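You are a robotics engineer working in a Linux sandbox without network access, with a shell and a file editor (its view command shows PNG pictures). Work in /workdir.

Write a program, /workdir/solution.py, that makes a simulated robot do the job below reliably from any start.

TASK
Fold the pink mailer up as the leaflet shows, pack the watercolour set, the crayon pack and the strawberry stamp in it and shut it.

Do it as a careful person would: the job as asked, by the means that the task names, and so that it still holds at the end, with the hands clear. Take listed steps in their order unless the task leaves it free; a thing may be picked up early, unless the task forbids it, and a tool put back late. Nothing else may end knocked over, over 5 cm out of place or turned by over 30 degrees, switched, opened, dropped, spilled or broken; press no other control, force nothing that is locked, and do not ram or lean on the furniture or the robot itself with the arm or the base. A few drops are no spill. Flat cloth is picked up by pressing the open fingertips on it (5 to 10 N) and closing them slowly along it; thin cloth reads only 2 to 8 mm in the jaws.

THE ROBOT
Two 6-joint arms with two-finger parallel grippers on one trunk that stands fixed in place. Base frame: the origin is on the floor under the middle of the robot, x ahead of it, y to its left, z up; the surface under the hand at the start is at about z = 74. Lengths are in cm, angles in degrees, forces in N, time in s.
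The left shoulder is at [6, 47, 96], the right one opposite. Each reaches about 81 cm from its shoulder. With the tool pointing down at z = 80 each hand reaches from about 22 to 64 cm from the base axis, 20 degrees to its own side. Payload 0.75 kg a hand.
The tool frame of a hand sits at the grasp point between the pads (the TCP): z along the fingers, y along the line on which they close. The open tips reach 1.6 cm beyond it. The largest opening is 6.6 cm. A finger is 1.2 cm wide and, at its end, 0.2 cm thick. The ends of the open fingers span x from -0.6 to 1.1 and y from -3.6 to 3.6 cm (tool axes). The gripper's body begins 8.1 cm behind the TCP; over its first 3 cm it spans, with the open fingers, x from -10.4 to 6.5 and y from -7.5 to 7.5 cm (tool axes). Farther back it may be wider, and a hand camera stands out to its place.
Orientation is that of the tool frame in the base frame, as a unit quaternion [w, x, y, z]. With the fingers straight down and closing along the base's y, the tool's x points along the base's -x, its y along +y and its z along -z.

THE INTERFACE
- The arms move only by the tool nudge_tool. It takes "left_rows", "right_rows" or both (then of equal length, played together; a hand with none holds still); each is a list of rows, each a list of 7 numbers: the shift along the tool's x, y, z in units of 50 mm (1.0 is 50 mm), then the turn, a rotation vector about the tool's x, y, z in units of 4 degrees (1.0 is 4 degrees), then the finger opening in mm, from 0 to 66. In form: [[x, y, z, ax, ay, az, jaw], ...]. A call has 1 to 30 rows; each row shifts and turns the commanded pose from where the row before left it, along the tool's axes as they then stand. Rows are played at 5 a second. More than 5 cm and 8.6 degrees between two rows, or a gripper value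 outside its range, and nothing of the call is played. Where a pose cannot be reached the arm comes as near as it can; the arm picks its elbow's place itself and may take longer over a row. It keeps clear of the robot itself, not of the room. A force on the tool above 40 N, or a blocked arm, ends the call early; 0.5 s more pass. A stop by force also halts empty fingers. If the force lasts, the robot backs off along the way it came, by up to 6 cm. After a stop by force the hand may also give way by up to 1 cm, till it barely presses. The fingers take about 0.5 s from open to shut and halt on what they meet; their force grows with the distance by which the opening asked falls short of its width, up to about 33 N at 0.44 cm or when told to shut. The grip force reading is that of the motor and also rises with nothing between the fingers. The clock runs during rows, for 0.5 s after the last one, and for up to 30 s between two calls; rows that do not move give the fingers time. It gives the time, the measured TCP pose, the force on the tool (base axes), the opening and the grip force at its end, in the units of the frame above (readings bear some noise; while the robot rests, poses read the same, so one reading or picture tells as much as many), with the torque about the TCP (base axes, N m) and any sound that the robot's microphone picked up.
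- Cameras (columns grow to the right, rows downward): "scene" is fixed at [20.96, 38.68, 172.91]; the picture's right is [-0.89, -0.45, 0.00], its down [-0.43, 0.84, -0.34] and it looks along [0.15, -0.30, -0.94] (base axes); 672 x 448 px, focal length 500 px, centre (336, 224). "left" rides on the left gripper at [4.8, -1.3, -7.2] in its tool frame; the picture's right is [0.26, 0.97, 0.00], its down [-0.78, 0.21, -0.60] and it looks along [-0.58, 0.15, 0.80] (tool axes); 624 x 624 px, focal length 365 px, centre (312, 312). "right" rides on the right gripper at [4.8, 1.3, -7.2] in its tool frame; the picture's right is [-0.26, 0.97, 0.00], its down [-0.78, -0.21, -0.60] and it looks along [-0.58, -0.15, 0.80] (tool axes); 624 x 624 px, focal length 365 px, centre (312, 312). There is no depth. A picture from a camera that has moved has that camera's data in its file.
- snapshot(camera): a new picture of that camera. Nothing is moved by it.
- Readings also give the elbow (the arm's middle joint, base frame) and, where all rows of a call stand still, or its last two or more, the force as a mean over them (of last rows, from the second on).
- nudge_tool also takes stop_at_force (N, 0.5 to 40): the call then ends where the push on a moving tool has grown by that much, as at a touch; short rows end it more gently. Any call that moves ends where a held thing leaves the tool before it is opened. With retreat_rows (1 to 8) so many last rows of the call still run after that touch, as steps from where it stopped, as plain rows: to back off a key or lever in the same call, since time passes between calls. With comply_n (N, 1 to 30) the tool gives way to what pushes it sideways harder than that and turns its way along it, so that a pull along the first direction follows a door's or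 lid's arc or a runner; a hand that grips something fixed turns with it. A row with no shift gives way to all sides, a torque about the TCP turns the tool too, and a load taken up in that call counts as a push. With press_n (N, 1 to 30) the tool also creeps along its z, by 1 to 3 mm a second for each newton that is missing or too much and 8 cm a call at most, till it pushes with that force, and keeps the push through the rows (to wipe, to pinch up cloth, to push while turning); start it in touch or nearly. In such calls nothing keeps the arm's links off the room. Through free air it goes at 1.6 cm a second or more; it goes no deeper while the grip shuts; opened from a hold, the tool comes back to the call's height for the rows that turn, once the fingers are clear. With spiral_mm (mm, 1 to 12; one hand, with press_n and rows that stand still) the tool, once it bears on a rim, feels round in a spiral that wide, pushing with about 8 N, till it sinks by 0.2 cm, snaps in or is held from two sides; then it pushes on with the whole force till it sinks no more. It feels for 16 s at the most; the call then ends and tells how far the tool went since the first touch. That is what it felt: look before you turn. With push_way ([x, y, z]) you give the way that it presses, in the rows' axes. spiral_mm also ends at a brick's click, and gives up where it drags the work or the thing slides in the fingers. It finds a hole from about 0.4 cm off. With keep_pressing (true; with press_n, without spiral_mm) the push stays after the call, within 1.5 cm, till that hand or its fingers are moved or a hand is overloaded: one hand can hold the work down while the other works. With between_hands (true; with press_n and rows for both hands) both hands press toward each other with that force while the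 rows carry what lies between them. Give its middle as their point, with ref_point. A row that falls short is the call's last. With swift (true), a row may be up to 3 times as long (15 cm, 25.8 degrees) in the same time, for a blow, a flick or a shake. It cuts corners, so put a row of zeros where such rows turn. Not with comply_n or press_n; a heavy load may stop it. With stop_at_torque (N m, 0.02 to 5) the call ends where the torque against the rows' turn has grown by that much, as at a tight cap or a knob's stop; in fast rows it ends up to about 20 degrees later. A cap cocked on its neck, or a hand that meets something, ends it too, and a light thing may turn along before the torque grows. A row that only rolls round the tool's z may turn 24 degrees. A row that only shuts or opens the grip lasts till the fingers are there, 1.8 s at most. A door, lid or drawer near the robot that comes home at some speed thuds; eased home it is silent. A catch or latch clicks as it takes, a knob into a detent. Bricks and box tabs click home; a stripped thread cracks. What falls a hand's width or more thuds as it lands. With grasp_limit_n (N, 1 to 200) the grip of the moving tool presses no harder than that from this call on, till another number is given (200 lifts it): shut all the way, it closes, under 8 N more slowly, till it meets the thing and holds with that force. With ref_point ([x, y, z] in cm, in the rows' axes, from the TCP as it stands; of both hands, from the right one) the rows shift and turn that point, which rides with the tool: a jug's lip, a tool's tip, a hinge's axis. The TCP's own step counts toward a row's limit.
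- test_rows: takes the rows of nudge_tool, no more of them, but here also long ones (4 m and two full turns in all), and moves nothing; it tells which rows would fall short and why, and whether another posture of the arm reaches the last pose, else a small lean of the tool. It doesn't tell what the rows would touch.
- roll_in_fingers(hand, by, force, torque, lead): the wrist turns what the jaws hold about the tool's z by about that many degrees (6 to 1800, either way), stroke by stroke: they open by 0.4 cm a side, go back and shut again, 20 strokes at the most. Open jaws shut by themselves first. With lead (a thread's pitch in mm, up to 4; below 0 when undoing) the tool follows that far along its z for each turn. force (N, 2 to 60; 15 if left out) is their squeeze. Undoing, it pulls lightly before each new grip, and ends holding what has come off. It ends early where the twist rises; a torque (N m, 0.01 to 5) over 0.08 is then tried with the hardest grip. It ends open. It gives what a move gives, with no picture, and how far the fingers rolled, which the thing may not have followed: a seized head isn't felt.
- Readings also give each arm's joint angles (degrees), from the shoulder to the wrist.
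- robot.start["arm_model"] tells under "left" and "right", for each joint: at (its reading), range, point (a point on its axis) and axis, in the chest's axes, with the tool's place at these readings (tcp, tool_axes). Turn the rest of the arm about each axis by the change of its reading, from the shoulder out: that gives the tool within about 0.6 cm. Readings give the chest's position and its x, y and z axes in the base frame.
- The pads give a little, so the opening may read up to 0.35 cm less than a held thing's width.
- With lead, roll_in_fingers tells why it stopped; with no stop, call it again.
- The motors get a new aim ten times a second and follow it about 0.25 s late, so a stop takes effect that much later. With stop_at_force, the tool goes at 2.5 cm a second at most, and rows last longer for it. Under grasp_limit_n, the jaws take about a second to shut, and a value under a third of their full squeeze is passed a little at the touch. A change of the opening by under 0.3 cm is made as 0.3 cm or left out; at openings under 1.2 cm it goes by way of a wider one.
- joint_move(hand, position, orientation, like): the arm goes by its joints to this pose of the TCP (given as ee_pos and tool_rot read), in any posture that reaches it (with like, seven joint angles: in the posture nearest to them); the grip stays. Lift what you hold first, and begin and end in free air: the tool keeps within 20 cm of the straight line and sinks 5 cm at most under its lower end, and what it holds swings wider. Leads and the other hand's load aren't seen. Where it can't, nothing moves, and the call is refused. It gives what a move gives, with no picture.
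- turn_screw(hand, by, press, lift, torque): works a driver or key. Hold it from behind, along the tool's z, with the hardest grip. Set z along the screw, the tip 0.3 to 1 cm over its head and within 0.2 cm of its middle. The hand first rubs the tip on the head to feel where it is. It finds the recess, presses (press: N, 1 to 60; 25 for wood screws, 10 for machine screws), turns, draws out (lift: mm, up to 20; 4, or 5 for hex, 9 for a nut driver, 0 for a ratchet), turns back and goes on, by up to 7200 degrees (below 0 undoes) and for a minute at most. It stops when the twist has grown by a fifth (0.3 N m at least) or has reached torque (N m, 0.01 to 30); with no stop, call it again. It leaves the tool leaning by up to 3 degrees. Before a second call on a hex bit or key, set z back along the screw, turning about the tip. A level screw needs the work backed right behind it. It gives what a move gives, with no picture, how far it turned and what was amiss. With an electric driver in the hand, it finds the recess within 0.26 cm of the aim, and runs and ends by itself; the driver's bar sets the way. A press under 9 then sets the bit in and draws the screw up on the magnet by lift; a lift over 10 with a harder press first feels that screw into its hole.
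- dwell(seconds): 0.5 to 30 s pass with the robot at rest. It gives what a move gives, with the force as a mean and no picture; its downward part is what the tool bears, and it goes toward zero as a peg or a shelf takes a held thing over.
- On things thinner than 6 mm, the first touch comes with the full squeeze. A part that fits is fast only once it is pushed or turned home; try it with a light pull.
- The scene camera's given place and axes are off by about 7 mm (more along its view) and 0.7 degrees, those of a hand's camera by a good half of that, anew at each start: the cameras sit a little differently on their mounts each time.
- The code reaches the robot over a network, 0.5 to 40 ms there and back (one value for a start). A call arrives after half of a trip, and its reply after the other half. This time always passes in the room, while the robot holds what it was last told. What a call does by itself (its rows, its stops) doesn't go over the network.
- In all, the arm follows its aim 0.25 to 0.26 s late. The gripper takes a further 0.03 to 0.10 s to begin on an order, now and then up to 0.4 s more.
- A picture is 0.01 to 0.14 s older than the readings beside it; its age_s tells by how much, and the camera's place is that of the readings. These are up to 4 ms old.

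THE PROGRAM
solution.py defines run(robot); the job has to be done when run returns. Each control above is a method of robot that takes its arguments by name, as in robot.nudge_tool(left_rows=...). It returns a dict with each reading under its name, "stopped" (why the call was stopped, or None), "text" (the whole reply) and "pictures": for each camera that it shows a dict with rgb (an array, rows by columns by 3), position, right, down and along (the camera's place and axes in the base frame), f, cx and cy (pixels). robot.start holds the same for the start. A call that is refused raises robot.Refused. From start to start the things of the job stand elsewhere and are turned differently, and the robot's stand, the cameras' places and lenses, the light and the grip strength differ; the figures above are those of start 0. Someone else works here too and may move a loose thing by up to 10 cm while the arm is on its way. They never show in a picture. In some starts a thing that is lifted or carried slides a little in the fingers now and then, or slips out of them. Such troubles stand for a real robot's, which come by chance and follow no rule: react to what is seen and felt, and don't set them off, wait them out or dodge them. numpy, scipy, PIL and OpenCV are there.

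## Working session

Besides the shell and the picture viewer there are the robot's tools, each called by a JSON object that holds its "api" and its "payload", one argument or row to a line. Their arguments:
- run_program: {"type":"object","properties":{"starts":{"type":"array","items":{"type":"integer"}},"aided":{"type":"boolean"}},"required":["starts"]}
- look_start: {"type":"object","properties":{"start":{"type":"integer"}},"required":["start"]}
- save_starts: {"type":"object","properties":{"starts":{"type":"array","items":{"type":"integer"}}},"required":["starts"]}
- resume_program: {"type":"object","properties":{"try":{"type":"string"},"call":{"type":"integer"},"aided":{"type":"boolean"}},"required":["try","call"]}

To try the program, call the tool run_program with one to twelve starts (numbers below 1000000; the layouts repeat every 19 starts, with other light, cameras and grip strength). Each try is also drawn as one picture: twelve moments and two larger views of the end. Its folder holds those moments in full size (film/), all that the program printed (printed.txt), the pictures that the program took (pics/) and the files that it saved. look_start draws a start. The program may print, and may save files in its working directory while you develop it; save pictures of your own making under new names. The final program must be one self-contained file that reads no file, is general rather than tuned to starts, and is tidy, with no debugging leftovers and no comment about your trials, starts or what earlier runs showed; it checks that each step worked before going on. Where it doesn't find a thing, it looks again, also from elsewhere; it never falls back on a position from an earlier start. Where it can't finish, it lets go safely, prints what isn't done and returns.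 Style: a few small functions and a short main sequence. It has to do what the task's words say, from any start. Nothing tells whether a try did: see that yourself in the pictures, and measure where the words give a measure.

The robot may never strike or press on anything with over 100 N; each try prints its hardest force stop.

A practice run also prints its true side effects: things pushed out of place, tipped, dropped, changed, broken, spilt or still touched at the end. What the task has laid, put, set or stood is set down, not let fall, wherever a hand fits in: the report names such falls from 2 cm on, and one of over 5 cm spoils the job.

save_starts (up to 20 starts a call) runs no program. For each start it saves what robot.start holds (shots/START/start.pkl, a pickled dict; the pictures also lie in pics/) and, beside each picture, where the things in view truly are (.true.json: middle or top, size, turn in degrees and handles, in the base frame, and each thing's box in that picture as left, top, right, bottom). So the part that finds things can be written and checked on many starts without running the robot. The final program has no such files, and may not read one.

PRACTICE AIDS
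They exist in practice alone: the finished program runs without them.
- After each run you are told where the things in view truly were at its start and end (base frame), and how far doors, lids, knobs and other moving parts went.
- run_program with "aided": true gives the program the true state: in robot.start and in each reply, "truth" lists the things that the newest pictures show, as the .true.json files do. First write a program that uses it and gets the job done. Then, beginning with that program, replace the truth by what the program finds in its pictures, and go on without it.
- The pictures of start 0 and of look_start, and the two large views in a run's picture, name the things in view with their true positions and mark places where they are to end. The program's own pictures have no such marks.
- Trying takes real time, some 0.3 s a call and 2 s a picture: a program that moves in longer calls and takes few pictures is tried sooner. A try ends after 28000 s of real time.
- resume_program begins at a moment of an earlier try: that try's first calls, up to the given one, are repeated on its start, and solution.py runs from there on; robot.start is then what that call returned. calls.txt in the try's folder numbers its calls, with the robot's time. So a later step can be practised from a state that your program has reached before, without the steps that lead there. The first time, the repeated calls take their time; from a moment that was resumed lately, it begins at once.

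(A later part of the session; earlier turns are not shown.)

View /tmp/ends.png

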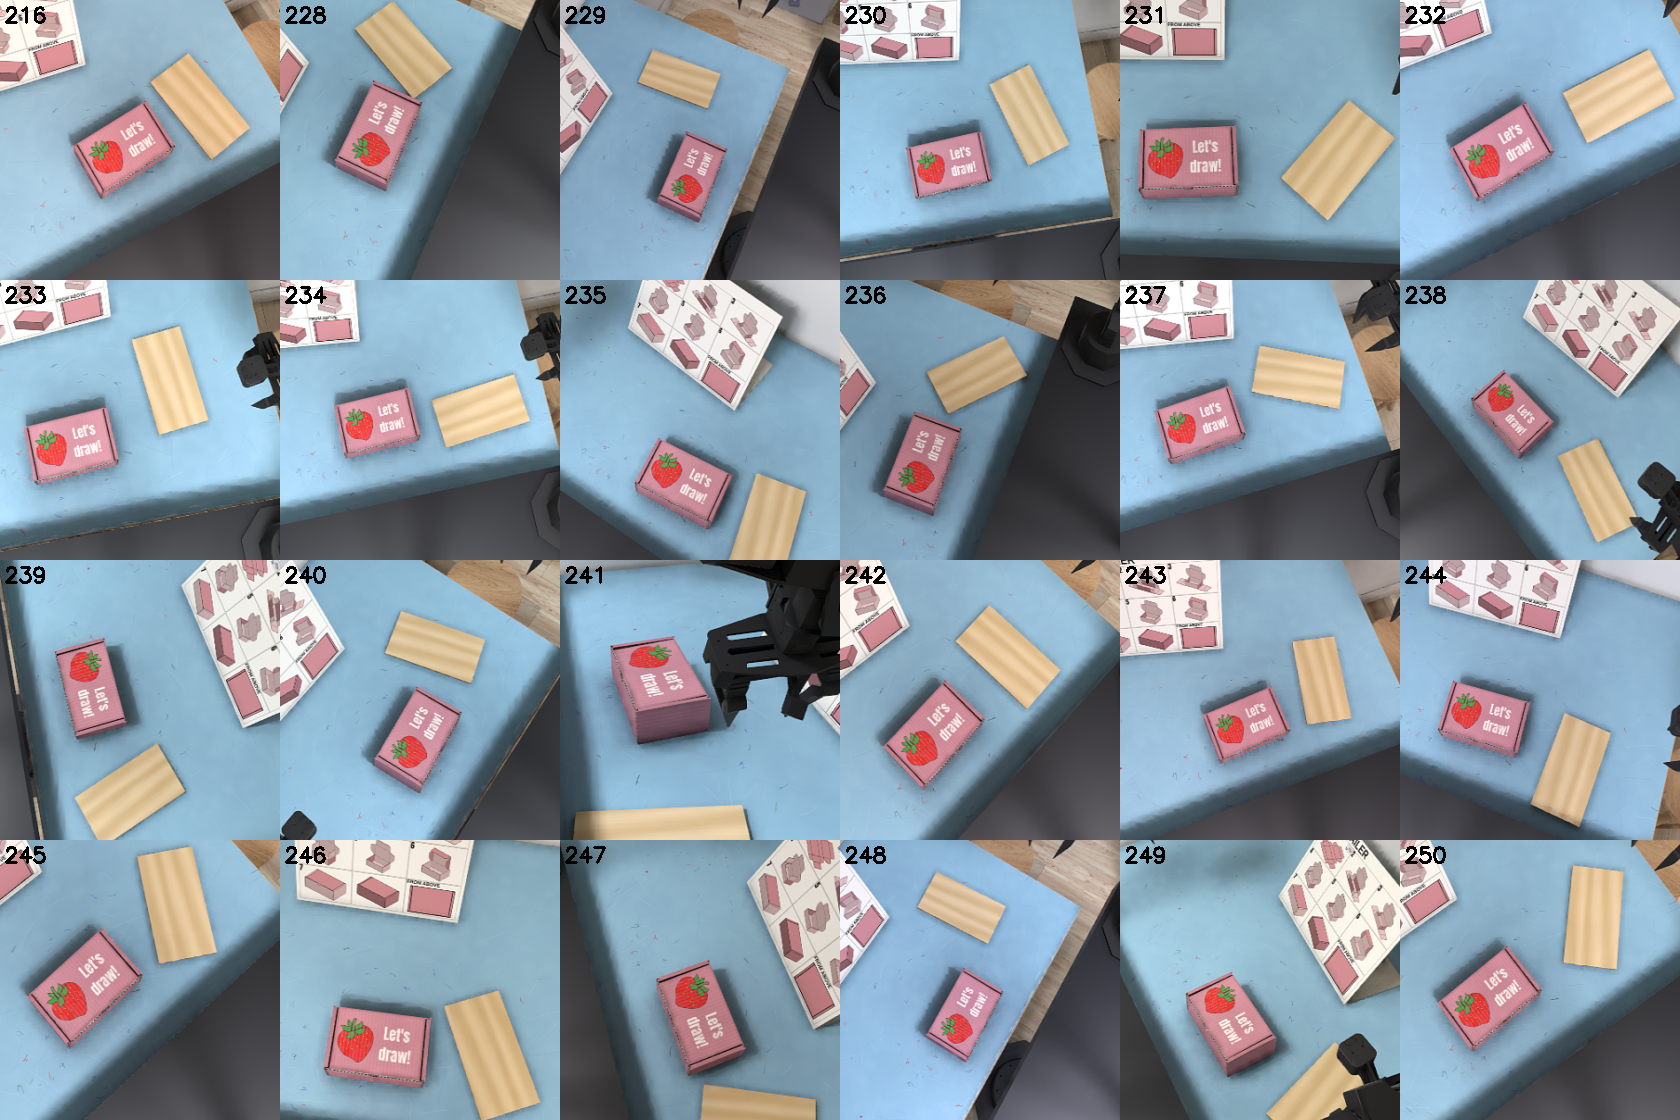

